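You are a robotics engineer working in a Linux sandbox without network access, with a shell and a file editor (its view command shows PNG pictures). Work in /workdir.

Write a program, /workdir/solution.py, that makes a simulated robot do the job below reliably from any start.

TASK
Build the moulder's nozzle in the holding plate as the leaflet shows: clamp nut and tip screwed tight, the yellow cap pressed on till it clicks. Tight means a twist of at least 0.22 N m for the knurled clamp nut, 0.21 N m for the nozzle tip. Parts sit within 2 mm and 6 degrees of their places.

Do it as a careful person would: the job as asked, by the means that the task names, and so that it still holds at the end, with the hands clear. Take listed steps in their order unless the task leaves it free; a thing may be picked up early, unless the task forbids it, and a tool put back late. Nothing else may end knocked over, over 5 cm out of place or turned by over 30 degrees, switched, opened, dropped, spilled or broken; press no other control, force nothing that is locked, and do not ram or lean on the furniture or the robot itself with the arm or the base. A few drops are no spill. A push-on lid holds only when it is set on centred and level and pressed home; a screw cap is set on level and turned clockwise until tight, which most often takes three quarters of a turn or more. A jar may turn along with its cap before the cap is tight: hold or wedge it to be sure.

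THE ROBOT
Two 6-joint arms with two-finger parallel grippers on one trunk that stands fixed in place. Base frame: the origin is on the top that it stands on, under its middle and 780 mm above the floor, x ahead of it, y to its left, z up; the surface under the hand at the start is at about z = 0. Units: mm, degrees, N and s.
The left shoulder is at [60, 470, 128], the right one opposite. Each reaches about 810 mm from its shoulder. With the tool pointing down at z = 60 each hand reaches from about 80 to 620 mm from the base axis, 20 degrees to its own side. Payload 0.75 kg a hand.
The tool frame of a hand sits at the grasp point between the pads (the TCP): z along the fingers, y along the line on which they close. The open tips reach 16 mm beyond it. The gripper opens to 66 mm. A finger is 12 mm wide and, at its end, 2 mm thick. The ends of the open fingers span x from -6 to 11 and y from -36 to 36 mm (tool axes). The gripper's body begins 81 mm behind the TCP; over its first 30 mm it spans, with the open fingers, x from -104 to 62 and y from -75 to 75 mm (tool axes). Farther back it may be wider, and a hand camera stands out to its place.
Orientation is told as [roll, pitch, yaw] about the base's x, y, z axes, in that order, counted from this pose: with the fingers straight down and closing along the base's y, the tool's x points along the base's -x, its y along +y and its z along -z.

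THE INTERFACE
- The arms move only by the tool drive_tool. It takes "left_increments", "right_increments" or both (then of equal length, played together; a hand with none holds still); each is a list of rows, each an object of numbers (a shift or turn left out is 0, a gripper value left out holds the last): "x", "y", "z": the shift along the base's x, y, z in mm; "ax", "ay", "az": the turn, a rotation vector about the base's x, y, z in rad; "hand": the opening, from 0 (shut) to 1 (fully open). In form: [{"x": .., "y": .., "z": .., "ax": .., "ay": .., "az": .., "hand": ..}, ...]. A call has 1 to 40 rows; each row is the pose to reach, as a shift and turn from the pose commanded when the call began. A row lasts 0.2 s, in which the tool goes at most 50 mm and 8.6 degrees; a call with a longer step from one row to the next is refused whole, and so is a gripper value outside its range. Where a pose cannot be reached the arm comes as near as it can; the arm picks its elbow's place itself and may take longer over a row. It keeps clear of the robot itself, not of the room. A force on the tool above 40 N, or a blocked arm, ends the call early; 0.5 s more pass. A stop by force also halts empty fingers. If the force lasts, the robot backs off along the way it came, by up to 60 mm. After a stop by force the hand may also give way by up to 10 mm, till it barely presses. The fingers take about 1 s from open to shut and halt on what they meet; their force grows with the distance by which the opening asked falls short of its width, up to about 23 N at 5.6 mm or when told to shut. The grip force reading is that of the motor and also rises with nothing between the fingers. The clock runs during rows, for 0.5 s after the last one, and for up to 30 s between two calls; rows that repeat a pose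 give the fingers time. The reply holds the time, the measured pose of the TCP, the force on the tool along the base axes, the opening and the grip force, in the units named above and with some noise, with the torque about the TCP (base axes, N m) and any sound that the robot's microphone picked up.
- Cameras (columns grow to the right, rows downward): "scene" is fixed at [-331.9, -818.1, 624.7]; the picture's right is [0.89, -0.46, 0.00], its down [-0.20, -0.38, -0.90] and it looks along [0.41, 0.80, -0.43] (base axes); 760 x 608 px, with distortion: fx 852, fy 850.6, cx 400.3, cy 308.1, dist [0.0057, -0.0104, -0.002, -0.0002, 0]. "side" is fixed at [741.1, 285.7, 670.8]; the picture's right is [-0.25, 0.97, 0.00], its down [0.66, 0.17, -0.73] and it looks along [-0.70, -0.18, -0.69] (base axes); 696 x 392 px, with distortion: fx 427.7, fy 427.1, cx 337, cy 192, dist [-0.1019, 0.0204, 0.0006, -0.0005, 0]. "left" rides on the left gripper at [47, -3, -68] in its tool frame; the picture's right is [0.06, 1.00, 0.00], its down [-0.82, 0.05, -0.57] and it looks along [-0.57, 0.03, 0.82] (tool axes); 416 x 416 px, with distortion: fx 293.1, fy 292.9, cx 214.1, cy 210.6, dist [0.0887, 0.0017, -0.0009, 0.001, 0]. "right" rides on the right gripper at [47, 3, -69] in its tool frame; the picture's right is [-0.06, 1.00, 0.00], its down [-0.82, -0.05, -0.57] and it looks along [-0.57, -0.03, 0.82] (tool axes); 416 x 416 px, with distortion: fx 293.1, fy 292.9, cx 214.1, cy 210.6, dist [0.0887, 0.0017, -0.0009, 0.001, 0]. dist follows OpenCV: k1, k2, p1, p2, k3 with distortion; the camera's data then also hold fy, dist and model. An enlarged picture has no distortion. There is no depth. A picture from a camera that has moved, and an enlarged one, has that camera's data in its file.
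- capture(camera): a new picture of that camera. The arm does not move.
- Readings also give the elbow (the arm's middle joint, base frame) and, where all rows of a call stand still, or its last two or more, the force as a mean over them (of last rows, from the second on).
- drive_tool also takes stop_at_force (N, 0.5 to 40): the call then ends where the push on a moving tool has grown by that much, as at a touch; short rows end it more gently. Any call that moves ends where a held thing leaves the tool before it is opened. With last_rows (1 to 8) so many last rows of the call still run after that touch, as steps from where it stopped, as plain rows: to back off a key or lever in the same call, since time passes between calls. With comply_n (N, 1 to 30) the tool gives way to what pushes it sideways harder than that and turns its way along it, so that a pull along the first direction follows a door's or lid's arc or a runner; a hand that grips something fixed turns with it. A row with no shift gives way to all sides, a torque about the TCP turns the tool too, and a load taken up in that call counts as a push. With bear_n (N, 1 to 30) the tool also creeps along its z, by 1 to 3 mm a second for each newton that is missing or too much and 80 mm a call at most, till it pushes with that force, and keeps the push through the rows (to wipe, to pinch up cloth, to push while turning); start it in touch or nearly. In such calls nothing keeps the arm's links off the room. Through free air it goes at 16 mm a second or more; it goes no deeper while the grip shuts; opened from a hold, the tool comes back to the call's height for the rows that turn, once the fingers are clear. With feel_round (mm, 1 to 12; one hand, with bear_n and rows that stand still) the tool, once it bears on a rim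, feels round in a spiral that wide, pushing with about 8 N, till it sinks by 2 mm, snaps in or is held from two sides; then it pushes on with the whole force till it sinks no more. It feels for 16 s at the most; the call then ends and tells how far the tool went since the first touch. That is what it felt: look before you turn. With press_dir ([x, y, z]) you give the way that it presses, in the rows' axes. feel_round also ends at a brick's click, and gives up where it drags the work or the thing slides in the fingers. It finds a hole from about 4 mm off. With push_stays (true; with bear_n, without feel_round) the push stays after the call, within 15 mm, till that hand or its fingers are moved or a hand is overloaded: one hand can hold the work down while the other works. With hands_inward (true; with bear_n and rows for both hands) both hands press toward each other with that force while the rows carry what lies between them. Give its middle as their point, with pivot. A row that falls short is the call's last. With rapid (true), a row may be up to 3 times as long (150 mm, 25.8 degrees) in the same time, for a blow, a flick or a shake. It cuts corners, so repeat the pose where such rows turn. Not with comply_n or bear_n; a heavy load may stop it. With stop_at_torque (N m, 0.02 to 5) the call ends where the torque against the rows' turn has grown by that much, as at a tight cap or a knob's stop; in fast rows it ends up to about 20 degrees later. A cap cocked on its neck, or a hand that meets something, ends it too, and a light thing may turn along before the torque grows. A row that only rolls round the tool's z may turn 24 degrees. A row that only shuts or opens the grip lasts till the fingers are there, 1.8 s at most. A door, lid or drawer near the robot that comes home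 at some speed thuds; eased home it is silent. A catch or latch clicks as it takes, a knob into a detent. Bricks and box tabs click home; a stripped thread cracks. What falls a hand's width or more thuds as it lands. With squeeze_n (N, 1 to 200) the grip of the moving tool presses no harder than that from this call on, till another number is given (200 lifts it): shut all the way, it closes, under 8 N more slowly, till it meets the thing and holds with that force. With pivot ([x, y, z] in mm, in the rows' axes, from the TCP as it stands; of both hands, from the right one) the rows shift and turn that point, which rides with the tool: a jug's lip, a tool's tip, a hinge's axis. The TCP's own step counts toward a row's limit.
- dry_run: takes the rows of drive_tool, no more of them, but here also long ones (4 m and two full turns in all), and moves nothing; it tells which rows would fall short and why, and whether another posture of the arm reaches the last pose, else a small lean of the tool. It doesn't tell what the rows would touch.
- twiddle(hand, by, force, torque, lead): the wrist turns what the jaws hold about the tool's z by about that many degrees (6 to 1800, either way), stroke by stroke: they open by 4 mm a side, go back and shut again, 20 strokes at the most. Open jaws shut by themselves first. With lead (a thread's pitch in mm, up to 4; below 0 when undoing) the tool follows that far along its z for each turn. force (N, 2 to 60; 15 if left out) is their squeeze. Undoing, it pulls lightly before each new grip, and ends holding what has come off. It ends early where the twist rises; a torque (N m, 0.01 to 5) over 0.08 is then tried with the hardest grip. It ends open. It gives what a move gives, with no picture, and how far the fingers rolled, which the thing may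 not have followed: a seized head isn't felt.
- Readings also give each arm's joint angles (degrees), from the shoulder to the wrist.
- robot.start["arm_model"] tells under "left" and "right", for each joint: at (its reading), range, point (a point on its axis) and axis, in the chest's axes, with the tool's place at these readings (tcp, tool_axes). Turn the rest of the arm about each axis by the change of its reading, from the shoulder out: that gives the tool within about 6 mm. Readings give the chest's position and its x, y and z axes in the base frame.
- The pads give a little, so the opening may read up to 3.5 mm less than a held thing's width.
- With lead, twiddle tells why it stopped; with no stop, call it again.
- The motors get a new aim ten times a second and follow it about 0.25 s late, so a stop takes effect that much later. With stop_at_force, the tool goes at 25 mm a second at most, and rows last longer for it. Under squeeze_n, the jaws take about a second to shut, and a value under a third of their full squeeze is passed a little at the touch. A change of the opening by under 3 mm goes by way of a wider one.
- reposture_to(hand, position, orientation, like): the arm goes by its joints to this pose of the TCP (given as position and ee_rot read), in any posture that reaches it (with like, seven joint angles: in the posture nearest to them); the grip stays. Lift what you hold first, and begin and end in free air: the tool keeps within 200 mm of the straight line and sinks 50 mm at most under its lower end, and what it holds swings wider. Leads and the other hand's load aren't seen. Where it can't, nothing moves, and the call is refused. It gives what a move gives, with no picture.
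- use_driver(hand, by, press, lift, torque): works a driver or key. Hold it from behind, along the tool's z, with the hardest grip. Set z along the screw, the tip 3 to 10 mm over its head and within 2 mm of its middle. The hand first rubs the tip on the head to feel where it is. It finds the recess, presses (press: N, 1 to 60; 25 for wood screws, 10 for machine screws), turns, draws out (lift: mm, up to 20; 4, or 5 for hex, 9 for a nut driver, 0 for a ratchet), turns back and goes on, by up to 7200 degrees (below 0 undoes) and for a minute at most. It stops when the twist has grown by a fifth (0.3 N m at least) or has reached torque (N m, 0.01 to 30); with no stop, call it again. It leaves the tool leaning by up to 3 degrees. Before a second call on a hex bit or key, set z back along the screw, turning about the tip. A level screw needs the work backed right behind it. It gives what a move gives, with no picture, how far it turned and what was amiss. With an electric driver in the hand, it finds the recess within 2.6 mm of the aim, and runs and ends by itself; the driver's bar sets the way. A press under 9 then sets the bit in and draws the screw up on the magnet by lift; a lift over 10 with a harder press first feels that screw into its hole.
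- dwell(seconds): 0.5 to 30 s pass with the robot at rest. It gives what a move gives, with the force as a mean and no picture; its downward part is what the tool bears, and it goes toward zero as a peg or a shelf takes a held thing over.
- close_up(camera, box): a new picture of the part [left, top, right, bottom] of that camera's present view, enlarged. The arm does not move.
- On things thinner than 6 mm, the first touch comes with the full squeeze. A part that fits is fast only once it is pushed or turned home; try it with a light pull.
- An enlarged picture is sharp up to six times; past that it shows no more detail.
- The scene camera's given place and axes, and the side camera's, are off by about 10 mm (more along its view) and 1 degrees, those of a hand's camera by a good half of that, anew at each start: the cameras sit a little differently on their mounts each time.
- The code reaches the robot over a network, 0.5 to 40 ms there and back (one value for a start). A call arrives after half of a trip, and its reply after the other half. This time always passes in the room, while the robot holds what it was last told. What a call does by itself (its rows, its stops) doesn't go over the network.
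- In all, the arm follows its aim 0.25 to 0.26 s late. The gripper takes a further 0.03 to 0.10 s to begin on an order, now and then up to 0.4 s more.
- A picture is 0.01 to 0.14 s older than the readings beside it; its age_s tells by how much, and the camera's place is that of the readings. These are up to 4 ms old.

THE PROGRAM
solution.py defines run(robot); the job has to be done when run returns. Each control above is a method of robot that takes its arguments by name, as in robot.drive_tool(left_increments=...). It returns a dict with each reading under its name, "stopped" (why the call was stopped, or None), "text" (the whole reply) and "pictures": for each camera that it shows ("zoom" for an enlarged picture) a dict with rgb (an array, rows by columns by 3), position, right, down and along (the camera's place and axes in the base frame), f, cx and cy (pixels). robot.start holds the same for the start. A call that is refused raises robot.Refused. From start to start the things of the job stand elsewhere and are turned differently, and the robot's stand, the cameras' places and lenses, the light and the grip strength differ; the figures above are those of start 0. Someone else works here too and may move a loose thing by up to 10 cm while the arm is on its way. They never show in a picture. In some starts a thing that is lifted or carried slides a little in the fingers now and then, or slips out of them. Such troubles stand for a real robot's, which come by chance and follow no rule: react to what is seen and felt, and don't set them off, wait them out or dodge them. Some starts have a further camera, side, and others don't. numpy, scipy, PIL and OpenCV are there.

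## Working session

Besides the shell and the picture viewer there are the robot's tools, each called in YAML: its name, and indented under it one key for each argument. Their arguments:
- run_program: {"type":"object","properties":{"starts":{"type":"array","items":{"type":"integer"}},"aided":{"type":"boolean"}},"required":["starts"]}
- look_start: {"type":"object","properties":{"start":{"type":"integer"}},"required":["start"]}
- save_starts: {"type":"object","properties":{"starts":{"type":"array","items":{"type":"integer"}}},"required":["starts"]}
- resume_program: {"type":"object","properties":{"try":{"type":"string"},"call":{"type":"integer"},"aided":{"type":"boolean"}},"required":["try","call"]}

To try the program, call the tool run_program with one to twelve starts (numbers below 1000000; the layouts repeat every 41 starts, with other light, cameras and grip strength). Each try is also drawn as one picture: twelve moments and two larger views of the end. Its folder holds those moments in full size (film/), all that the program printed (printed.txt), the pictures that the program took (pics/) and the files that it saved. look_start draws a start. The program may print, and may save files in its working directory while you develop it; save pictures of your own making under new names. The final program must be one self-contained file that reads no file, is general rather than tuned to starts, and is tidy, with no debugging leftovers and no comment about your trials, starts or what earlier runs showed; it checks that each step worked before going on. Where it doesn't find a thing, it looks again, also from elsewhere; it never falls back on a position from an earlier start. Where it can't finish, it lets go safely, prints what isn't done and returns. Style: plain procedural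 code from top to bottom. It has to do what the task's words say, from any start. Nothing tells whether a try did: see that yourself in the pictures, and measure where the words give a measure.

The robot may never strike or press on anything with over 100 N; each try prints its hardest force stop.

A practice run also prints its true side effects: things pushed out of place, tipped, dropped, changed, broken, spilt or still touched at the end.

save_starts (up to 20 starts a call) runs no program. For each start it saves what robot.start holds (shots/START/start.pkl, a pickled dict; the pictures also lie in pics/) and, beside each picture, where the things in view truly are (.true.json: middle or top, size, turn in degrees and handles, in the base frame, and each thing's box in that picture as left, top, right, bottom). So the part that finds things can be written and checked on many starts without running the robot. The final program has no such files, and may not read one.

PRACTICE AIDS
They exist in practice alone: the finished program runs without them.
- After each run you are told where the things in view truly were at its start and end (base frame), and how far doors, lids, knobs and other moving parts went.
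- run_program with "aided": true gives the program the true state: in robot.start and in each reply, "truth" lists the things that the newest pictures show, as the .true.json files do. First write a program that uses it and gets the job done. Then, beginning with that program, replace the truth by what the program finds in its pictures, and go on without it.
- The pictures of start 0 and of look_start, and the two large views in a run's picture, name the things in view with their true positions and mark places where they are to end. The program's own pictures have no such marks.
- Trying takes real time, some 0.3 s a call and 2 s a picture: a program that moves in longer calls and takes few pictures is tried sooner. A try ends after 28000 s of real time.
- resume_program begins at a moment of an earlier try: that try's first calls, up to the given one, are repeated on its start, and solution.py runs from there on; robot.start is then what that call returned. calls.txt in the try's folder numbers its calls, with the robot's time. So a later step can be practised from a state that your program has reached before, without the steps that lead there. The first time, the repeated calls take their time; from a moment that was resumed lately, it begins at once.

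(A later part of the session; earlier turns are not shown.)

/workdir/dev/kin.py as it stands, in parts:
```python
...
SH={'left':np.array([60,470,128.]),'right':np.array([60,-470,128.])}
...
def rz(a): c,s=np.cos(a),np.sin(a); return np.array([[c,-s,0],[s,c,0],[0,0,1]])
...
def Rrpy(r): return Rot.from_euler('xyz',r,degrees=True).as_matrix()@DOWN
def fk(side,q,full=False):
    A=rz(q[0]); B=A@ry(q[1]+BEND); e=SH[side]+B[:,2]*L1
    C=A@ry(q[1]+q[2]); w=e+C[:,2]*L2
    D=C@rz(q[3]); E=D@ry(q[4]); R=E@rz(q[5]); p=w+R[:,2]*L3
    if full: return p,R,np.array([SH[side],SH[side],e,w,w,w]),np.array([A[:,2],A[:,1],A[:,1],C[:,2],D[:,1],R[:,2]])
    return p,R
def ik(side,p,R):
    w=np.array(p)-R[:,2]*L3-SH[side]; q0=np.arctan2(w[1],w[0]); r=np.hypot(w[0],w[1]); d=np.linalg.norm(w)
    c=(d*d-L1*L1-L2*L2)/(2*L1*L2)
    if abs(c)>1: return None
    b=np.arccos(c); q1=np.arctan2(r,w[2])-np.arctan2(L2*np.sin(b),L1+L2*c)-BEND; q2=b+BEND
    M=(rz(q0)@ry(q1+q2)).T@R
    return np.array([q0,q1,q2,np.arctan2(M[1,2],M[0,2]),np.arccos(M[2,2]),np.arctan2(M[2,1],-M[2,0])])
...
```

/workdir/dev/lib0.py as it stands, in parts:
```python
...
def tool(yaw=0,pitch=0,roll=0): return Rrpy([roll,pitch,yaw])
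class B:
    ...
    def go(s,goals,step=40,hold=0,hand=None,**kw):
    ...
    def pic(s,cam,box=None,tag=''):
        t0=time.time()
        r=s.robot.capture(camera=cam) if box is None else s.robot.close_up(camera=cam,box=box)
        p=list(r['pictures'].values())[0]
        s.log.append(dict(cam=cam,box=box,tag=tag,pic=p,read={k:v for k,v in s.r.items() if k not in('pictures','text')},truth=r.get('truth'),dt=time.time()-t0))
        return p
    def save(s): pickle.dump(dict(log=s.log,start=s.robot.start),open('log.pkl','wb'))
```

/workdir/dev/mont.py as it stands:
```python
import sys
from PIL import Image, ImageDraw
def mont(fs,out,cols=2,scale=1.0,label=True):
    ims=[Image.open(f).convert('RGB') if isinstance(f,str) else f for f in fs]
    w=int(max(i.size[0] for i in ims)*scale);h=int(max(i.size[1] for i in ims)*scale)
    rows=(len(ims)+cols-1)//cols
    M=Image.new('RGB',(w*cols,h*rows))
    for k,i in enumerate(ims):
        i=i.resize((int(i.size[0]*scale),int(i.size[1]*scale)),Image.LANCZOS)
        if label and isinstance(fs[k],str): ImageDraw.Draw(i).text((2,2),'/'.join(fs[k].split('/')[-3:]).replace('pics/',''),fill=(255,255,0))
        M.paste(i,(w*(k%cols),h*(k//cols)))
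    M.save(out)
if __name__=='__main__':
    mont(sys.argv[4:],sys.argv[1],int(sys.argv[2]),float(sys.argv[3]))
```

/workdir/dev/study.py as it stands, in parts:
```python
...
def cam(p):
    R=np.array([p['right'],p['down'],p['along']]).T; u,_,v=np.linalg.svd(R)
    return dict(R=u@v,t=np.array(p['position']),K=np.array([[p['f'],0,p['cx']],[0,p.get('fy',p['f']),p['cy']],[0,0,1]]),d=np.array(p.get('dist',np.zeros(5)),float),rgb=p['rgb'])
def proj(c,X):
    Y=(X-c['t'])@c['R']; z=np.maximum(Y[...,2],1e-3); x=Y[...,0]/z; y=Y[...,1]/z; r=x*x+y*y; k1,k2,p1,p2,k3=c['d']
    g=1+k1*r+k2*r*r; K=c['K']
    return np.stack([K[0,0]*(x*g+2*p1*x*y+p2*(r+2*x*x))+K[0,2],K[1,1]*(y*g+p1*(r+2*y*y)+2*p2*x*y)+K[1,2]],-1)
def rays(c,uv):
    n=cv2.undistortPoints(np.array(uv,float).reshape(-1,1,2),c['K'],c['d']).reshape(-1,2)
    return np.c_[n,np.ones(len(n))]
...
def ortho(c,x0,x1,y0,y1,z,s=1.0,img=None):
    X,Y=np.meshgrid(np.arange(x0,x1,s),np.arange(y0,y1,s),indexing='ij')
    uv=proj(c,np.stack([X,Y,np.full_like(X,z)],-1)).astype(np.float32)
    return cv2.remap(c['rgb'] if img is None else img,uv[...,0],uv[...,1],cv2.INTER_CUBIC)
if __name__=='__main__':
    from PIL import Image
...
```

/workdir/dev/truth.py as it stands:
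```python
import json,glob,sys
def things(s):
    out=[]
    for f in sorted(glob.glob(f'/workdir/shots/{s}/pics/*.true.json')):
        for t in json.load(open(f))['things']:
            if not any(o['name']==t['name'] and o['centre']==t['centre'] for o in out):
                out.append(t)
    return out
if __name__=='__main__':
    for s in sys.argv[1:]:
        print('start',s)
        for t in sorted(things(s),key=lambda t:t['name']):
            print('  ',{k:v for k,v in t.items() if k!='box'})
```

View /workdir/dev/m1.png

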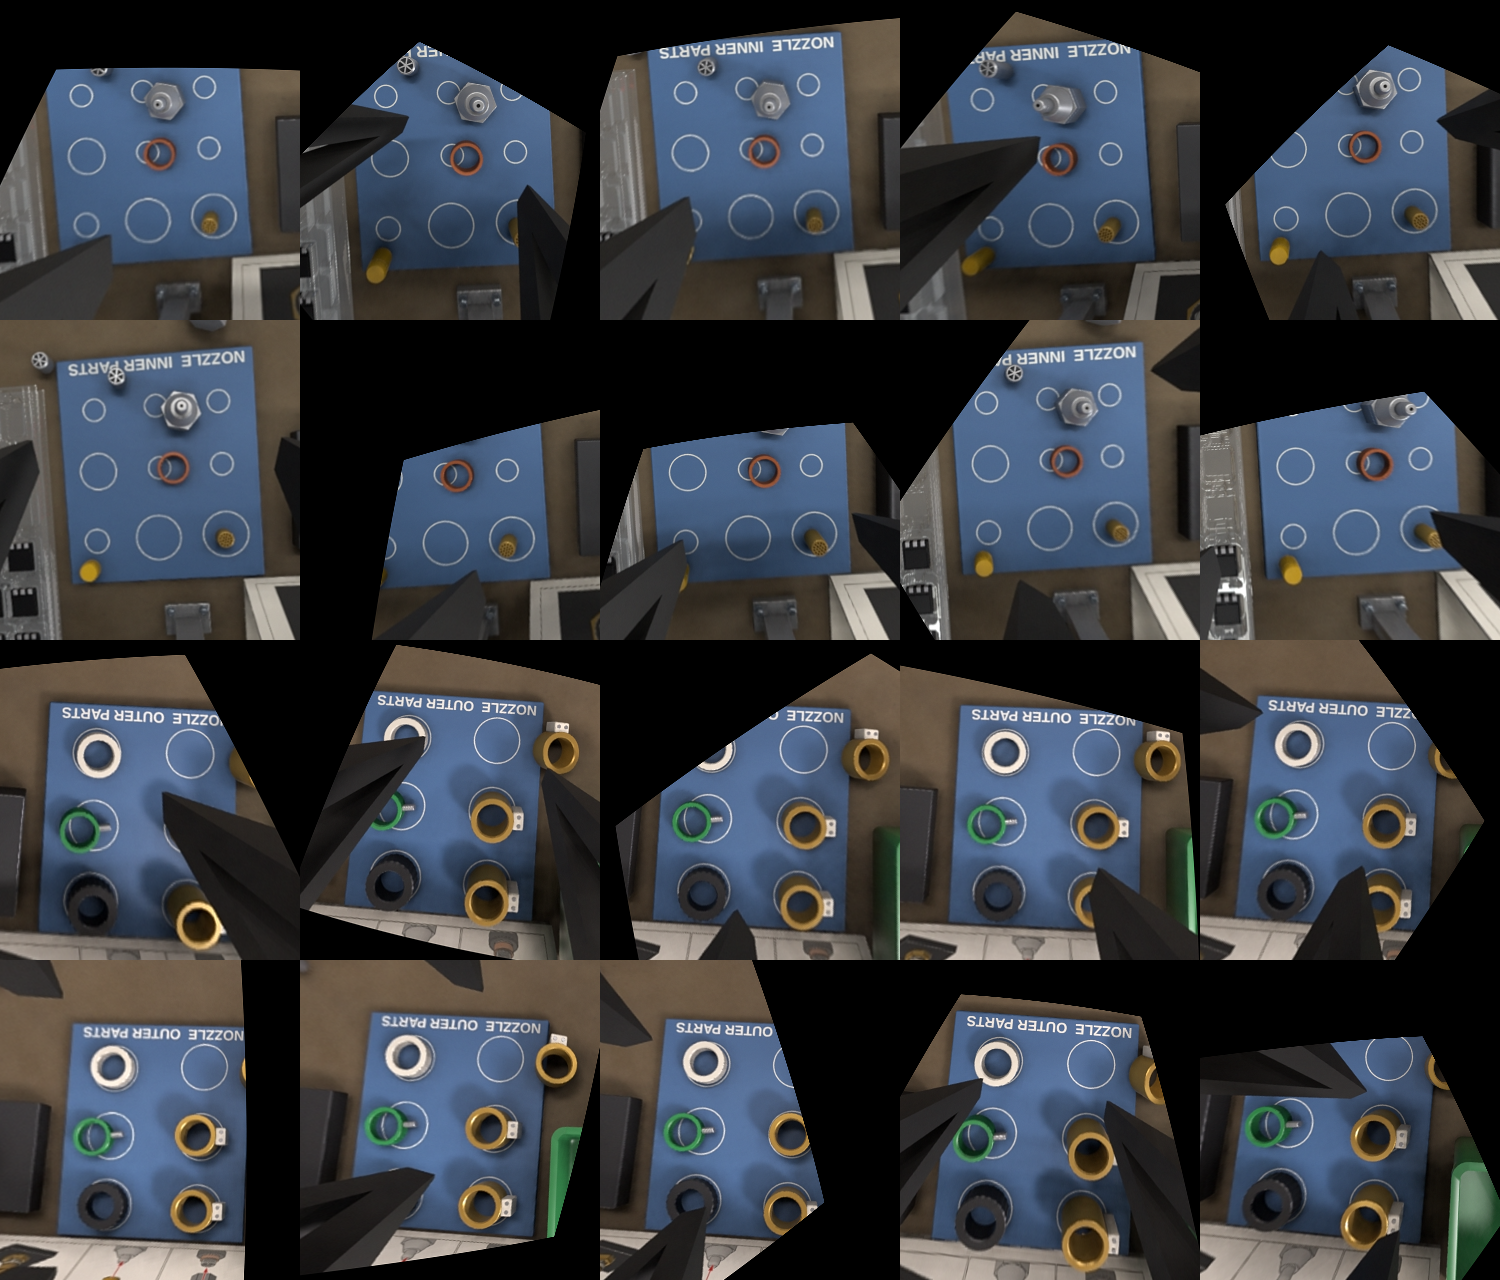

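```bash
cd /workdir; cat > dev/study2.py <<'E'
import sys; sys.path.insert(0,'/workdir/dev')
from study import *
from scipy.optimize import least_squares
from scipy import ndimage as ni
LAY={'right':dict(c=np.array([[220,-130,12],[220,-193,12],[220,-256,12],[282,-130,12],[282,-193,12],[282,-256,19],[350,-130,23],[350,-196,23],[350,-256,13.]]),r=np.array([165,395,-290,-100.])),
     'left':dict(c=np.array([[220,145,26],[290,145,25],[360,145,28],[216,239,25],[288,239,25],[360,239,25.]]),r=np.array([168,395,100,290.]))}
def samp(img,uv): return cv2.remap(img,uv[...,0].astype(np.float32),uv[...,1].astype(np.float32),cv2.INTER_LINEAR,borderValue=np.nan)
def model(l):
    a=np.arange(0,6.283,6.283/36); n=np.c_[np.cos(a),np.sin(a),0*a]
    P=[np.r_[c[:2],8]+c[2]*n for c in l['c']]; N=[n]*len(P); x0,x1,y0,y1=l['r']; s=np.linspace(.05,.95,24)
    for A,B,nn in (((x0,y0),(x0,y1),(-1,0)),((x1,y0),(x1,y1),(1,0)),((x0,y0),(x1,y0),(0,-1)),((x0,y1),(x1,y1),(0,1))):
        P.append(np.c_[np.outer(1-s,A)+np.outer(s,B),8+0*s]); N.append(np.tile(np.r_[nn,0.],(24,1)))
    P=np.vstack(P); k=np.arange(len(P))>=36*len(l['c'])
    return P,np.vstack(N),k
def moved(c,x):
    d=dict(c); d['R']=Rot.from_rotvec(x[:3]).as_matrix()@c['R']; d['t']=c['t']+x[3:]; return d
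def fixz(c,P,N,k):
    P=P.copy(); facing=((c['t']-P)*N).sum(1)>0; P[k&facing,2]=0.3; return P
def measure(c,l,w,ridge,blue):
    P,N,k=model(l); P=fixz(c,P,N,k); s=np.linspace(-w,w,41)
    Q=P[:,None]+N[:,None]*s[None,:,None]; uv=proj(c,Q)
    a=samp(ridge,uv); b=-np.gradient(samp(blue,uv),axis=1)/(s[1]-s[0])*3
    v=np.where(k[:,None],b,a); ok=np.isfinite(v).all(1); v=np.nan_to_num(v); v=ni.gaussian_filter1d(v,max(.5,0.5/(s[1]-s[0])),axis=1); i=v.argmax(1); ok&=(i>0)&(i<40)&(v.max(1)>np.where(k,8,10)); i=np.clip(i,1,39); j=np.arange(len(i))
    f=0.5*(v[j,i-1]-v[j,i+1])/(v[j,i-1]-2*v[j,i]+v[j,i+1]-1e-9); off=s[i]+f*(s[1]-s[0])
    return ok,proj(c,P+N*off[:,None])
def resid(c,l,ok,uv):
    P,N,k=model(l); P=fixz(c,P,N,k); d=rays(c,uv[ok])@c['R'].T; X=c['t']+d*((P[ok,2]-c['t'][2])/d[:,2])[:,None]
    return ((X-P[ok])*N[ok]).sum(1)*np.where(k[ok],.4,1)
def feats(c):
    f=c['rgb'].astype(np.float32); m=f.min(2)
    ridge=cv2.morphologyEx(m,cv2.MORPH_TOPHAT,np.ones((7,7)))
    blue=cv2.GaussianBlur(f[...,2]-f[...,0],(0,0),0.7); bm=cv2.blur((blue>25).astype(np.float32),(9,9))
    return ridge*(bm>.4),blue
def locate(c,l):
    ridge,blue=feats(c); P,N,k=model(l); m=P[:,:2].mean(0)
    O=cv2.GaussianBlur(np.minimum(ortho(c,m[0]-200,m[0]+200,m[1]-200,m[1]+200,8.,img=ridge),30),(0,0),1.5); O-=cv2.GaussianBlur(O,(0,0),5); best=(-1e9,)
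    for th in np.radians(np.arange(-8,8.1,1)):
      for sc in (.94,.97,1,1.03,1.06):
        Q=(P[~k,:2]-m)@rz(th)[:2,:2].T*sc+150; T=np.zeros((300,300),np.float32); T[Q[:,0].round().astype(int),Q[:,1].round().astype(int)]=1
        r=cv2.matchTemplate(O,T,cv2.TM_CCORR); i=np.unravel_index(r.argmax(),r.shape)
        if r.max()>best[0]: best=(r.max(),Q-200+m+i)
    uv=proj(c,np.c_[best[1],np.full(len(best[1]),8.)])
    x=least_squares(lambda x:np.r_[(proj(moved(c,x),P[~k])-uv).ravel()/10,x[:3]*10],np.zeros(6)).x
    return moved(c,x)
def refine(c,l,ws):
    ridge,blue=feats(c)
    for w in ws:
        ok,uv=measure(c,l,w,ridge,blue)
        if ok.sum()<20: return c,ok,uv,9
        c=moved(c,least_squares(lambda x:np.r_[resid(moved(c,x),l,ok,uv),x[:3]*5*w],np.zeros(6),loss='cauchy',f_scale=w/6,x_scale=[.01]*3+[1]*3).x)
    return c,ok,uv,np.median(abs(resid(c,l,ok,uv)))
if __name__=='__main__':
    out={}
    for h in('right','left'):
        l=LAY[h]; items=[]
        for s in (11,12,28,33):
            for e in pickle.load(open(f'runs/007_start{s}/log.pkl','rb'))['log']:
                if e['cam']==h: c=cam(e['pic']); items.append(dict(s=s,read=e['read'],c0=c,c=locate(c,l)))
        for it in range(5):
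            for e in items: e['c'],e['ok'],e['uv'],e['m']=refine(e['c'],l,(8,6,4) if it<2 else (4,2.5,2))
            G=sorted(items,key=lambda e:e['m']/e['ok'].sum()**.5 if e['ok'].sum()>100 else 9)[:30]; n=l['c'].size
            def un(x): return dict(c=x[:n].reshape(-1,3),r=x[n:n+4])
            x0=np.r_[l['c'].ravel(),l['r'],np.zeros(6*len(G))]
            def f(x):
                u=un(x); c=u['c']; anchor=np.r_[c[0,:2]-[220,145],c[2,:2]-[360,145]] if h=='left' else np.r_[c[6,:2]-[350,-130],c[8,:2]-[350,-256]]
                return np.concatenate([resid(moved(e['c'],x[n+4+6*i:n+10+6*i]),u,e['ok'],e['uv']) for i,e in enumerate(G)]+[np.repeat(anchor*10,30)])
            m=len(f(x0)); S=np.zeros((m,len(x0)),bool); S[:,:n+4]=1; o=0
            for i,e in enumerate(G): S[o:o+e['ok'].sum(),n+4+6*i:n+10+6*i]=1; o+=e['ok'].sum()
            from scipy.optimize._numdiff import approx_derivative
            x=x0.copy()
            for _ in range(5):
                r=f(x); w=1/np.sqrt(1+(r/(1 if it==0 else .2))**2); w[-120:]=1; J=approx_derivative(f,x,method='2-point',sparsity=S,abs_step=1e-5).toarray()*w[:,None]
                x-=np.linalg.solve(J.T@J+1e-4*np.eye(len(x)),J.T@(r*w))
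            l=un(x); print(h,it,np.percentile([e['m'] for e in items],[25,50,75,90]),flush=True)
        print(l)
        for e in items:
            e['c'],e['ok'],e['uv'],e['m']=refine(e['c'],l,(3,2,1.5)); e['c']=dict(e['c'],rgb=None); e['c0']=dict(e['c0'],rgb=None)
        out[h]=items; out[h+'lay']=l
    pickle.dump(out,open('dev/poses.pkl','wb'))
E
time python3 dev/study2.py
```

```text
right 0 [0.76 0.81 0.87 0.92]
right 1 [0.06 0.07 0.08 0.08]
right 2 [0.04 0.05 0.06 0.07]
right 3 [0.04 0.05 0.06 0.08]
right 4 [0.04 0.05 0.06 0.08]
{'c': array([[ 222.13, -129.78,   10.47],
       [ 222.03, -189.95,   10.55],
       [ 221.92, -249.95,   10.54],
       [ 282.13, -129.88,   10.48],
       [ 282.02, -190.05,   10.55],
       [ 281.77, -249.9 ,   17.55],
       [ 350.  , -130.  ,   21.57],
       [ 349.86, -195.16,   21.56],
       [ 350.  , -256.  ,   11.55]]), 'r': array([ 172.57,  391.23, -284.26, -100.57])}
left 0 [0.28 0.56 0.66 0.78]
left 1 [0.07 0.09 0.11 0.13]
left 2 [0.05 0.07 0.09 0.11]
left 3 [0.05 0.07 0.09 0.12]
left 4 [0.05 0.07 0.09 0.11]
{'c': array([[220.  , 145.  ,  23.94],
       [289.65, 145.04,  23.5 ],
       [360.  , 145.  ,  26.35],
       [216.01, 237.68,  23.41],
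       [287.46, 237.57,  23.6 ],
       [359.5 , 237.83,  23.44]]), 'r': array([173.08, 390.69,  96.44, 284.  ])}
real	3m39.462s
user	3m43.882s
sys	0m1.307s
```

```bash
cd /workdir; cat > dev/study3.py <<'E'
import sys; sys.path.insert(0,'/workdir/dev')
from study import *
from scipy.optimize import least_squares
D=pickle.load(open('dev/poses.pkl','rb'))
def grav(h,q):
    p,R,pts,ax=fk(h,q,True)
    ms=[(0.8,(pts[1]+pts[2])/2*1+0*p,1),(0.8,(pts[2]+pts[3])/2,2),(0.8,pts[3]+R[:,2]*90,5)]
    t=np.zeros(6)
    for m,c,last in ms:
        for j in range(last+1): t[j]+=ax[j]@np.cross((c-pts[j])/1000,[0,0,-9.81*m])
    return t
def fit(h,s,mode,verbose=False):
    I=[e for e in D[h] if e['s']==s]; prev=None
    for e in I:
        p=np.array(e['read'][h+'_position']); R=Rrpy(e['read'][h+'_ee_rot']); e['q']=ik(h,p,R); e['g']=grav(h,e['q']); e['dir']=np.sign(e['q']-prev) if prev is not None else np.zeros(6); prev=e['q']
    I=[e for e in I[1:] if e['m']<.1 and e['ok'].sum()>110]
    def f(x):
        out=[]
        for e in I:
            q=e['q']; d=x[:6]*1.0
            if 'g' in mode: d=d+x[16:22]*e['g']
            if 'd' in mode: d=d+x[22:28]*e['dir']
            if 's' in mode: d=d+x[28:34]*np.tanh(e['g']/.05)
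            if 'q' in mode: d=d+x[34:40]*(q-[0,0,1.5,0,1.5,0])
            p0,R0=fk(h,q); p1,R1=fk(h,q+np.radians(d))
            if 'L' in mode:
                _,_,pts,_=fk(h,q,True); p1=p1+(pts[2]-pts[1])/300*x[40]+(pts[3]-pts[2])/300*x[41]+[0,0,x[42]]
            if 'B' in mode:
                B=Rot.from_rotvec(np.radians([x[43],x[44],0])).as_matrix(); p1=SH[h]+B@(p1-SH[h]); R1=B@R1
            t=p1+R1@(R0.T@(e['c0']['t']-p0)+x[6:9]); R=R1@Rot.from_rotvec(np.radians(x[9:12])).as_matrix()@R0.T@e['c0']['R']
            A=rz(np.radians(x[14])); m=np.array([290,200*(1 if h=='left' else -1),8]); tt=m+A@(e['c']['t']-m)*(1+x[15]/100)+[x[12],x[13],0]; Rt=A@e['c']['R']
            w=Rot.from_matrix(Rt@R.T).as_rotvec()
            out.append(np.r_[np.degrees(w)*5,tt-t+np.cross(w,m-t)])
        return np.array(out)
    pri=np.full(45,.1); pri[14]=10
    r=least_squares(lambda x:np.r_[f(x).ravel(),x*pri],np.zeros(45),loss='soft_l1'); x=r.x; e=f(x); e[:,:3]/=5
    print(h,s,mode,len(I),'rms',np.sqrt((e**2).mean(0)))
    if verbose: print('   off',x[:6],'mount',x[6:12],'mat',x[12:16],'\n   g',x[16:22],'dir',x[22:28],'sgn',x[28:34],'\n   q',x[34:40],'L',x[40:43],'B',x[43:])
    return I,e
if __name__=='__main__':
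  for h in('right','left'):
    for s in (11,12):
        for m in ('','g','gs','gsd'): fit(h,s,m)
        fit(h,s,'gsdqLB',True)
E
time python3 dev/study3.py
```

```text
right 11  44 rms [0.08 0.08 0.05 0.4  0.47 0.32]
right 11 g 44 rms [0.07 0.08 0.05 0.41 0.43 0.31]
right 11 gs 44 rms [0.07 0.08 0.05 0.41 0.43 0.31]
right 11 gsd 44 rms [0.06 0.08 0.05 0.41 0.4  0.31]
right 11 gsdqLB 44 rms [0.04 0.04 0.03 0.16 0.2  0.16]
   off [ 0.22  0.04  0.27 -1.1  -1.49  2.04] mount [-0.78 -0.76  4.43  0.16 -0.3   1.96] mat [ 3.17 -2.53  0.   -0.62] 
   g [ 0.    0.01 -0.04 -0.07 -0.19  0.  ] dir [-0.   -0.01 -0.   -0.02 -0.02 -0.01] sgn [-0.    0.04  0.27 -0.01  0.01 -0.  ] 
   q [ 0.01 -0.13 -0.18  0.08 -0.07  0.  ] L [-1.1  -1.08 -1.06] B [-0.18 -0.27]
right 12  44 rms [0.07 0.06 0.04 0.21 0.15 0.2 ]
right 12 g 44 rms [0.07 0.06 0.04 0.21 0.14 0.19]
right 12 gs 44 rms [0.07 0.06 0.04 0.21 0.14 0.19]
right 12 gsd 44 rms [0.07 0.06 0.04 0.21 0.15 0.19]
right 12 gsdqLB 44 rms [0.06 0.04 0.04 0.13 0.14 0.17]
   off [ 1.03  0.08  0.18 -3.19  0.12  0.19] mount [ 6.85 -0.95 -3.63 -0.32  0.28  1.01] mat [-0.66 -1.81  0.   -0.05] 
   g [-0.   -0.09 -0.   -0.31 -0.33  0.  ] dir [ 0.01 -0.    0.01 -0.   -0.   -0.  ] sgn [-0.    0.08  0.18  0.01  0.01  0.  ] 
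   q [-0.04  0.28 -0.23 -0.05 -0.17  0.  ] L [ 0.81  0.69 -0.51] B [-0.28  0.13]
left 11  24 rms [0.28 0.12 0.09 0.34 0.51 0.45]
left 11 g 24 rms [0.2  0.14 0.09 0.42 0.36 0.44]
left 11 gs 24 rms [0.19 0.14 0.09 0.42 0.34 0.44]
left 11 gsd 24 rms [0.19 0.15 0.09 0.41 0.35 0.45]
left 11 gsdqLB 24 rms [0.15 0.09 0.07 0.21 0.16 0.31]
   off [ 1.13  0.12  0.51 -3.71  0.98 -1.04] mount [ 7.63 -1.26 -2.47  0.21 -0.19 -0.63] mat [-7.89 -1.12  0.   -0.37] 
   g [ 0.   -0.05  0.15 -4.39 -0.77  0.  ] dir [-0.    0.   -0.01 -0.02 -0.    0.  ] sgn [ 0.    0.12  0.51 -0.03  0.04 -0.  ] 
   q [-0.    0.34 -0.59 -3.24 -0.39 -0.02] L [ 0.49  0.96 -1.94] B [-0.45 -0.97]
left 12  37 rms [0.15 0.12 0.03 0.24 0.2  0.36]
left 12 g 37 rms [0.12 0.11 0.03 0.26 0.19 0.39]
left 12 gs 37 rms [0.12 0.11 0.03 0.26 0.19 0.39]
left 12 gsd 37 rms [0.12 0.11 0.04 0.24 0.2  0.39]
left 12 gsdqLB 37 rms [0.11 0.1  0.03 0.16 0.18 0.29]
   off [-1.08 -0.43  0.63  3.44 -0.41 -1.55] mount [-0.96 -2.57  0.7  -0.19 -0.49  0.51] mat [-0.31  3.8  -0.   -0.07] 
   g [ 0.    0.13 -0.09 -0.16 -0.17 -0.  ] dir [-0.01  0.01  0.01 -0.   -0.   -0.  ] sgn [ 0.   -0.43  0.63 -0.03  0.02  0.  ] 
   q [ 0.02 -0.81 -0.5  -0.37 -0.28 -0.01] L [ 0.53  0.87 -2.03] B [-0.02 -0.23]
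real	1m18.490s
user	1m48.932s
sys	0m0.084s
```

```bash
cd /workdir; cat > solution.py <<'E'
import sys,time; sys.path.insert(0,'/workdir/dev')
from lib0 import *
import kin, truth, os
from study import cam, proj
def run(robot):
    b=B(robot); s=int(os.getcwd().split('start')[-1]); T=truth.things(s)
    park={'left':([230,500,280],tool(0,0)),'right':([330,-400,280],tool(0,0))}
    b.go(park); b.pic('scene'); seen=set()
    for t in b.log[-1]['truth']:
        if 'box' in t or 1:
            c=cam(b.log[0]['pic']); 
            import json
            bx=[u for u in json.load(open(f'/workdir/shots/{s}/pics/000_scene.true.json'))['things'] if u['centre']==t['centre']]
            if not bx or (t['name'],t.get('tilt')) in seen: continue
            seen.add((t['name'],t.get('tilt'))); x0,y0,x1,y1=bx[0]['box']; u,v=(x0+x1)/2,(y0+y1)/2; w=max(50,(y1-y0)*.55)
            try: b.pic('scene',[u-w*1.25,v-w,u+w*1.25,v+w],t['name'])
            except robot.Refused as e: print(e)
    seen=set()
    for h in('right','left'):
        for t in T:
            c=np.array(t['centre']); key=(t['name'],t.get('tilt'))
            if key in seen or (c[1]>50)!=(h=='left') or c[0]<100: continue
            if t['tilt']<45: seen.add(key)
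            for yaw,pitch,d in ((0,20,0),(0,0,55)):
                R=tool(yaw,pitch); top=np.r_[c[:2],t['foot_top_z'][1]]
                p=top+[-d,0,125]-R@np.array([47,0,-68])
                if p[0]>380: p[0]=380; p[2]+=30
                if kin.ik(h,p,R) is None: continue
                if d==0:
                    b.go({h:(np.r_[b.cmd[h][0][:2],185],b.cmd[h][1])}); b.go({h:(np.r_[p[:2],185],R)})
                b.go({h:(p,R)},hold=1); k=cam(b.pic(h,tag=t['name'])); u,v=proj(k,top-[0,0,5]); w=22+max(t['size'][:2])*1.3
                b.pic(h,[max(0,u-w),max(0,v-w),min(416,u+w),min(416,v+w)],t['name'])
        b.go({h:(np.r_[b.cmd[h][0][:2],185],b.cmd[h][1])}); b.go({h:park[h]})
    b.save()
E
```

```text
(no output)
```

run_program:
  starts: [1,30,16]
  aided: true

```text
start 1: the program ran to its end; ended at 66 s after 97 calls; force stops 0; side effects: none; picture: runs/008_start1/film.png
truly, at the start (base frame, mm): holding plate middle [261.0, 5.0, 16.0], turned -93.0 degrees; nozzle body middle [350.0, -130.0, 72.0], turned -90.0 degrees; melt filter middle [175.0, 45.0, 8.0], turned 126.0 degrees; mixing element middle [189.0, -125.0, 17.0], turned -90.0 degrees; mixing element middle [259.0, -229.0, 17.0], turned -90.0 degrees; mixing element middle [364.0, -24.0, 9.0], turned 71.0 degrees; mixing element middle [135.0, 120.0, 9.0], turned -79.0 degrees; insulating ring middle [216.0, 169.0, 13.0], turned 164.0 degrees; heater band middle [216.0, 243.0, 18.0], turned 0.0 degrees; heater band middle [288.0, 243.0, 18.0], turned 0.0 degrees; sensor ring middle [301.0, 126.0, 13.0], turned -174.0 degrees; heater band middle [350.0, 262.0, 18.0], turned 113.0 degrees; copper sealing ring middle [295.0, -119.0, 12.0], turned 58.0 degrees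; knurled clamp nut middle [360.0, 145.0, 14.0], turned -90.0 degrees; nozzle tip middle [70.0, -214.0, 18.0], turned 24.0 degrees; tip cap middle [175.0, -48.0, 8.0], turned 83.0 degrees
truly, at the end (base frame, mm): holding plate middle [261.0, 5.0, 16.0], turned -93.0 degrees; nozzle body middle [350.0, -130.0, 72.0], turned -90.0 degrees; melt filter middle [175.0, 45.0, 8.0], turned 126.0 degrees; mixing element middle [189.0, -125.0, 17.0], turned -90.0 degrees; mixing element middle [259.0, -229.0, 17.0], turned -90.0 degrees; mixing element middle [364.0, -24.0, 9.0], turned 71.0 degrees; mixing element middle [135.0, 120.0, 9.0], turned -79.0 degrees; insulating ring middle [216.0, 169.0, 13.0], turned 164.0 degrees; heater band middle [216.0, 243.0, 18.0], turned 0.0 degrees; heater band middle [288.0, 243.0, 18.0], turned 0.0 degrees; sensor ring middle [301.0, 126.0, 13.0], turned -174.0 degrees; heater band middle [350.0, 262.0, 18.0], turned 113.0 degrees; copper sealing ring middle [295.0, -119.0, 12.0], turned 58.0 degrees; knurled clamp nut middle [360.0, 145.0, 14.0], turned -90.0 degrees; nozzle tip middle [70.0, -214.0, 18.0], turned 24.0 degrees; tip cap middle [175.0, -48.0, 8.0], turned 83.0 degrees
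615.0 is not a number from 0 to 608

start 30: the program ran to its end; ended at 76 s after 114 calls; force stops 0; side effects: none; picture: runs/008_start30/film.png
truly, at the start (base frame, mm): holding plate middle [296.0, 5.0, 16.0], turned 16.0 degrees; nozzle body middle [350.0, -130.0, 72.0], turned -90.0 degrees; melt filter middle [413.0, -236.0, 8.0], turned 91.0 degrees; mixing element middle [86.0, -255.0, 9.0], turned 6.0 degrees; mixing element middle [39.0, -72.0, 9.0], turned -74.0 degrees; mixing element middle [244.0, -78.0, 8.0], turned 1.0 degrees; mixing element middle [260.0, -219.0, 17.0], turned 121.0 degrees; insulating ring middle [220.0, 145.0, 13.0], turned -90.0 degrees; heater band middle [224.0, 330.0, 10.0], turned 157.0 degrees; heater band middle [275.0, 226.0, 18.0], turned -99.0 degrees; sensor ring middle [290.0, 139.0, 13.0], turned 180.0 degrees; heater band middle [360.0, 243.0, 18.0], turned 0.0 degrees; copper sealing ring middle [100.0, -207.0, 4.0], turned -73.0 degrees; knurled clamp nut middle [360.0, 145.0, 14.0], turned -90.0 degrees; nozzle tip middle [319.0, -259.0, 26.0], turned 96.0 degrees; tip cap middle [277.0, -141.0, 16.0], turned -107.0 degrees
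truly, at the end (base frame, mm): holding plate middle [296.0, 5.0, 16.0], turned 16.0 degrees; nozzle body middle [350.0, -130.0, 72.0], turned -90.0 degrees; melt filter middle [413.0, -236.0, 8.0], turned 91.0 degrees; mixing element middle [86.0, -255.0, 9.0], turned 6.0 degrees; mixing element middle [39.0, -72.0, 9.0], turned -74.0 degrees; mixing element middle [244.0, -78.0, 8.0], turned 1.0 degrees; mixing element middle [260.0, -219.0, 17.0], turned 121.0 degrees; insulating ring middle [220.0, 145.0, 13.0], turned -90.0 degrees; heater band middle [224.0, 330.0, 10.0], turned 157.0 degrees; heater band middle [275.0, 226.0, 18.0], turned -99.0 degrees; sensor ring middle [290.0, 139.0, 13.0], turned 180.0 degrees; heater band middle [360.0, 243.0, 18.0], turned 0.0 degrees; copper sealing ring middle [100.0, -207.0, 4.0], turned -73.0 degrees; knurled clamp nut middle [360.0, 145.0, 14.0], turned -90.0 degrees; nozzle tip middle [319.0, -259.0, 26.0], turned 96.0 degrees; tip cap middle [277.0, -141.0, 16.0], turned -107.0 degrees
771.0 is not a number from 0 to 760

start 16: the program crashed; ended at 3 s after 4 calls; force stops 0; side effects: none; picture: runs/008_start16/film.png
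truly, at the start (base frame, mm): holding plate middle [282.0, 10.0, 16.0], turned -90.0 degrees; nozzle body middle [131.0, -56.0, 64.0], turned -13.0 degrees; melt filter middle [364.0, 105.0, 16.0], turned 109.0 degrees; mixing element middle [365.0, -50.0, 9.0], turned -47.0 degrees; mixing element middle [57.0, -244.0, 9.0], turned -49.0 degrees; mixing element middle [268.0, -165.0, 17.0], turned -156.0 degrees; mixing element middle [360.0, -238.0, 17.0], turned -13.0 degrees; insulating ring middle [221.0, 162.0, 13.0], turned -105.0 degrees; heater band middle [216.0, 243.0, 18.0], turned 0.0 degrees; heater band middle [296.0, 229.0, 18.0], turned 102.0 degrees; sensor ring middle [290.0, 139.0, 13.0], turned 180.0 degrees; heater band middle [360.0, 243.0, 18.0], turned 0.0 degrees; copper sealing ring middle [120.0, 126.0, 4.0], turned -162.0 degrees; knurled clamp nut middle [237.0, 329.0, 6.0], turned -14.0 degrees; nozzle tip middle [404.0, -190.0, 23.0], turned -44.0 degrees; tip cap middle [158.0, -215.0, 9.0], turned -87.0 degrees
truly, at the end (base frame, mm): holding plate middle [282.0, 10.0, 16.0], turned -90.0 degrees; nozzle body middle [131.0, -56.0, 64.0], turned -13.0 degrees; melt filter middle [364.0, 105.0, 16.0], turned 109.0 degrees; mixing element middle [365.0, -50.0, 9.0], turned -47.0 degrees; mixing element middle [57.0, -244.0, 9.0], turned -49.0 degrees; mixing element middle [268.0, -165.0, 17.0], turned -156.0 degrees; mixing element middle [360.0, -238.0, 17.0], turned -13.0 degrees; insulating ring middle [221.0, 162.0, 13.0], turned -105.0 degrees; heater band middle [216.0, 243.0, 18.0], turned 0.0 degrees; heater band middle [296.0, 229.0, 18.0], turned 102.0 degrees; sensor ring middle [290.0, 139.0, 13.0], turned 180.0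 degrees; heater band middle [360.0, 243.0, 18.0], turned 0.0 degrees; copper sealing ring middle [120.0, 126.0, 4.0], turned -162.0 degrees; knurled clamp nut middle [237.0, 329.0, 6.0], turned -14.0 degrees; nozzle tip middle [404.0, -190.0, 23.0], turned -44.0 degrees; tip cap middle [158.0, -215.0, 9.0], turned -87.0 degrees
Traceback (most recent call last):
  File "solution.py", line 15, in run
    seen.add((t['name'],t.get('tilt'))); x0,y0,x1,y1=bx[0]['box']; u,v=(x0+x1)/2,(y0+y1)/2; w=max(50,(y1-y0)*.55)
                                                     ~~~~~^^^^^^^
KeyError: 'box'
```

```bash
cd /workdir; python3 - <<'E'
import sys,pickle; sys.path.insert(0,'dev')
from mont import mont
from PIL import Image
import numpy as np
L=pickle.load(open('runs/008_start1/log.pkl','rb'))['log']
g=lambda a:Image.fromarray((255*(a/255.)**.7).astype(np.uint8))
mont([g(l['pic']['rgb'][:,150:610] if 'body' in l['tag'] else l['pic']['rgb'][130:480,180:580]) for l in L if l['cam']=='scene' and l['box'] and 'body' not in l['tag']],'dev/m1.png',4)
L=pickle.load(open('runs/008_start30/log.pkl','rb'))['log']
mont([g(l['pic']['rgb']) for l in L if l['cam']!='scene' and l['box']],'dev/m2.png',6,.7)
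E
```

```text
(no output)
```

View /workdir/dev/m1.png

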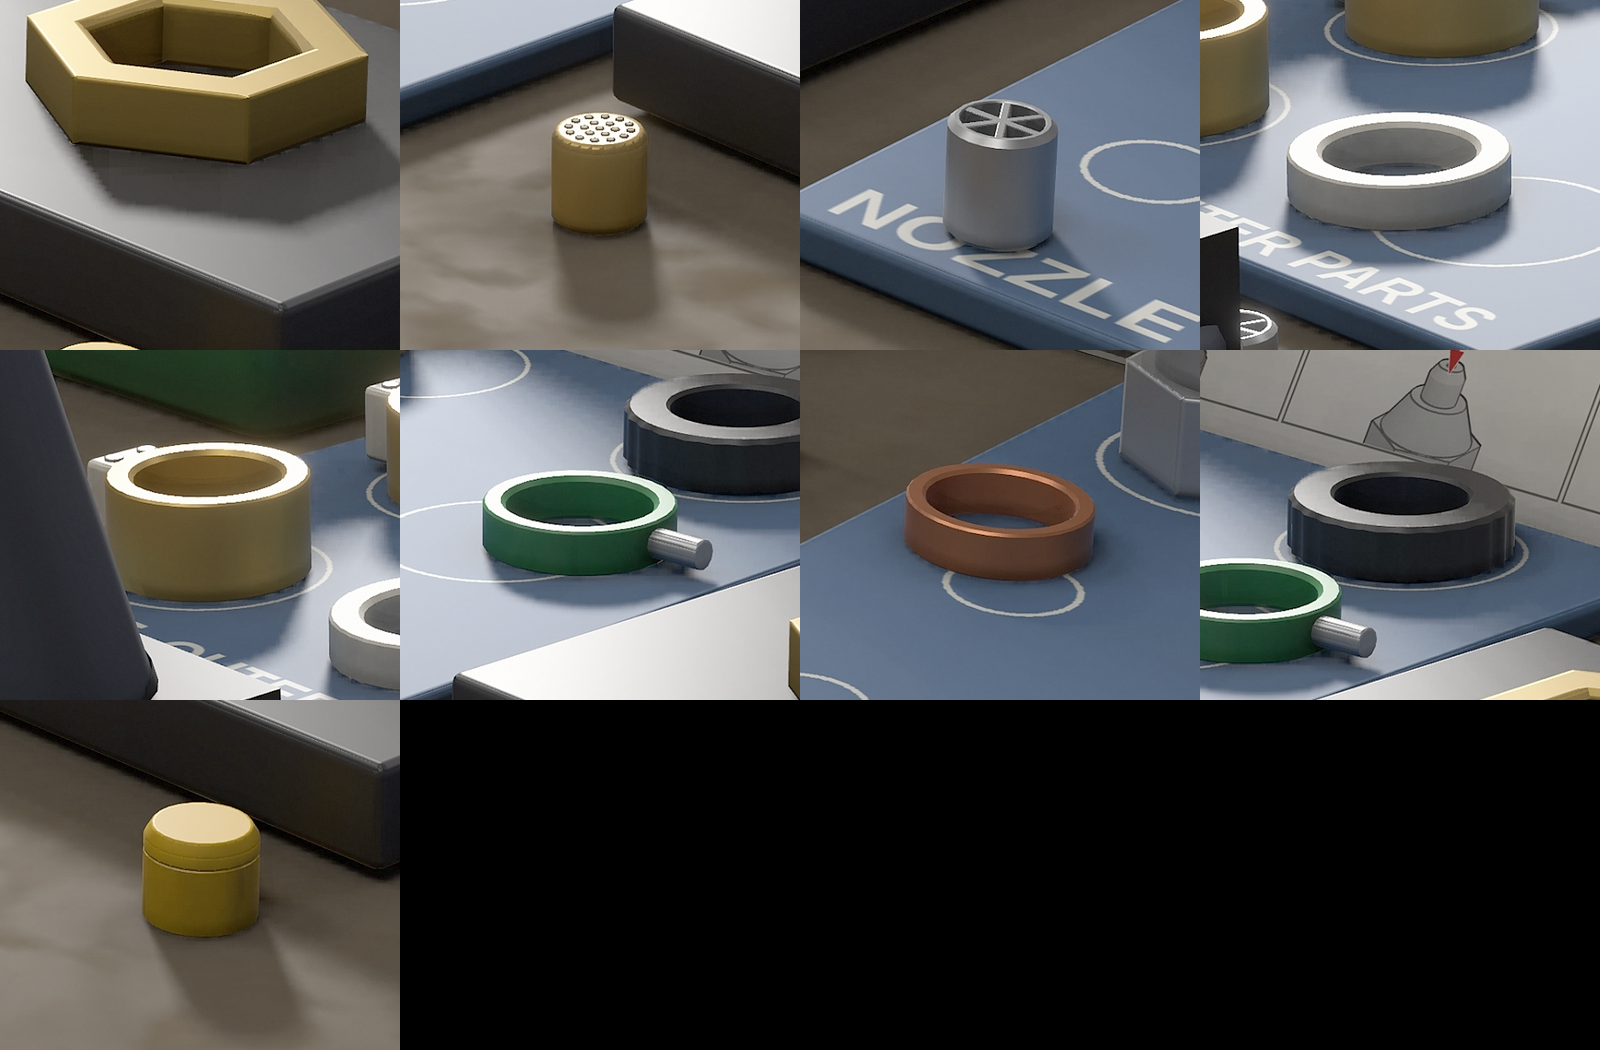

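View /workdir/dev/m2.png

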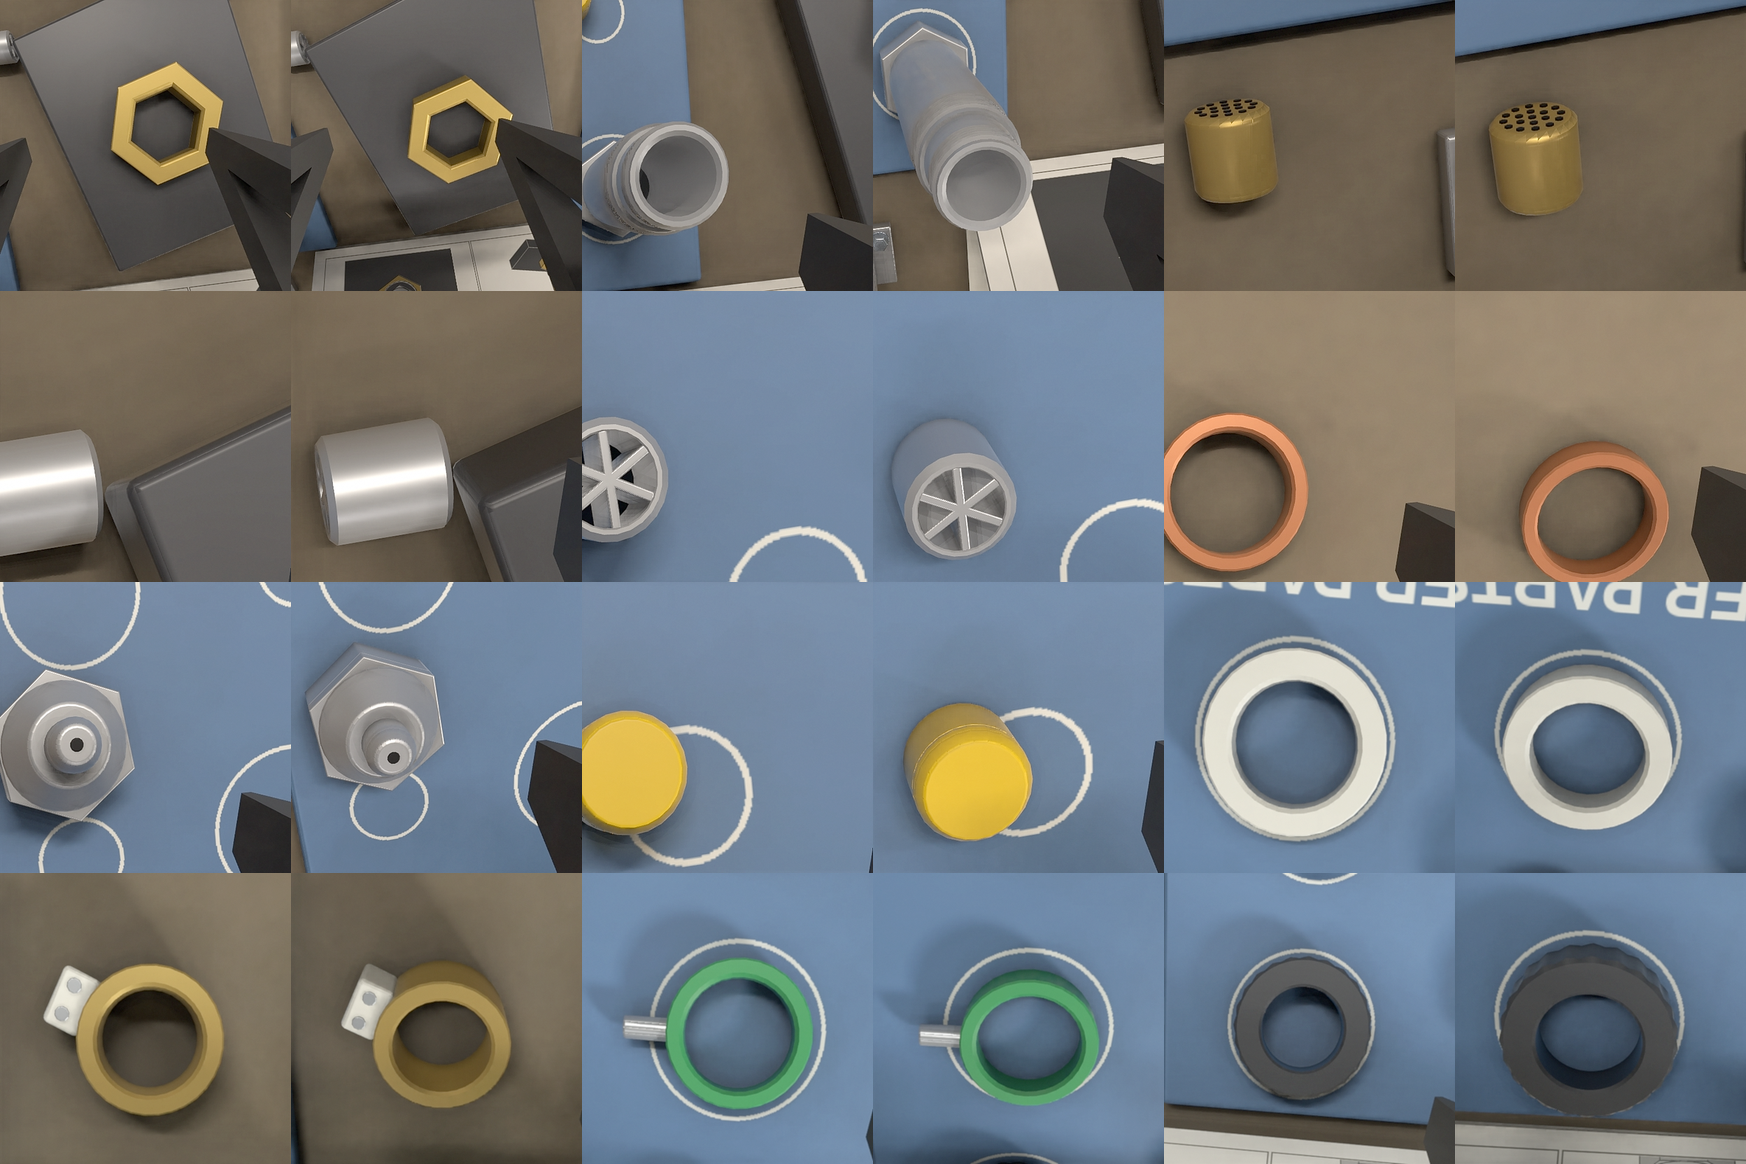

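```bash
cd /workdir; cat > dev/meas.py <<'E'
import sys,pickle; sys.path.insert(0,'dev')
from study import *
from mont import mont
from PIL import Image,ImageDraw
import truth
def sideview(l,c,z0,z1,w,s=10):
    k=cam(l['pic']); d=np.r_[c[:2],0]-np.r_[k['t'][:2],0]; d/=np.linalg.norm(d); u=np.array([d[1],-d[0],0])
    Z,U=np.meshgrid(np.arange(z1,z0,-1/s),np.arange(-w,w,1/s),indexing='ij')
    uv=proj(k,np.r_[c[:2],0]+U[...,None]*u+Z[...,None]*[0,0,1]).astype(np.float32)
    im=Image.fromarray((255*(cv2.remap(k['rgb'],uv[...,0],uv[...,1],cv2.INTER_CUBIC)/255)**.7).astype(np.uint8))
    print('elev',np.degrees(np.arctan2(k['t'][2]-c[2],np.linalg.norm(k['t'][:2]-c[:2]))))
    return im
L=pickle.load(open('runs/008_start1/log.pkl','rb'))['log']
l=[l for l in L if l['cam']=='scene' and 'body' in l['tag']][0]
a=sideview(l,np.array([350,-130,72.]),-15,160,35,7)
L=pickle.load(open('runs/008_start30/log.pkl','rb'))['log']
M=Image.new('RGB',(1740,1230)); M.paste(a,(0,0))
l=[l for l in L if l['cam']=='scene' and 'nozzle tip' in l['tag']]
if l: M.paste(sideview(l[0],np.array([319,-259,26.]),-10,60,35,7),(490,0))
z=[l for l in L if l['cam']!='scene' and l['box']]
M.paste(Image.fromarray(z[0]['pic']['rgb'][70:280,130:340]).resize((630,630),Image.BICUBIC),(1110,0))
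M.paste(Image.fromarray(z[2]['pic']['rgb'][150:350,40:240]).resize((600,600),Image.BICUBIC),(490,630))
M.paste(Image.fromarray(z[12]['pic']['rgb'][130:330,0:200]).resize((600,600),Image.BICUBIC),(1110,630))
M.save('dev/m1.png')
E
python3 dev/meas.py
```

```text
elev 17.383673412032675
elev 33.93011800912747
```

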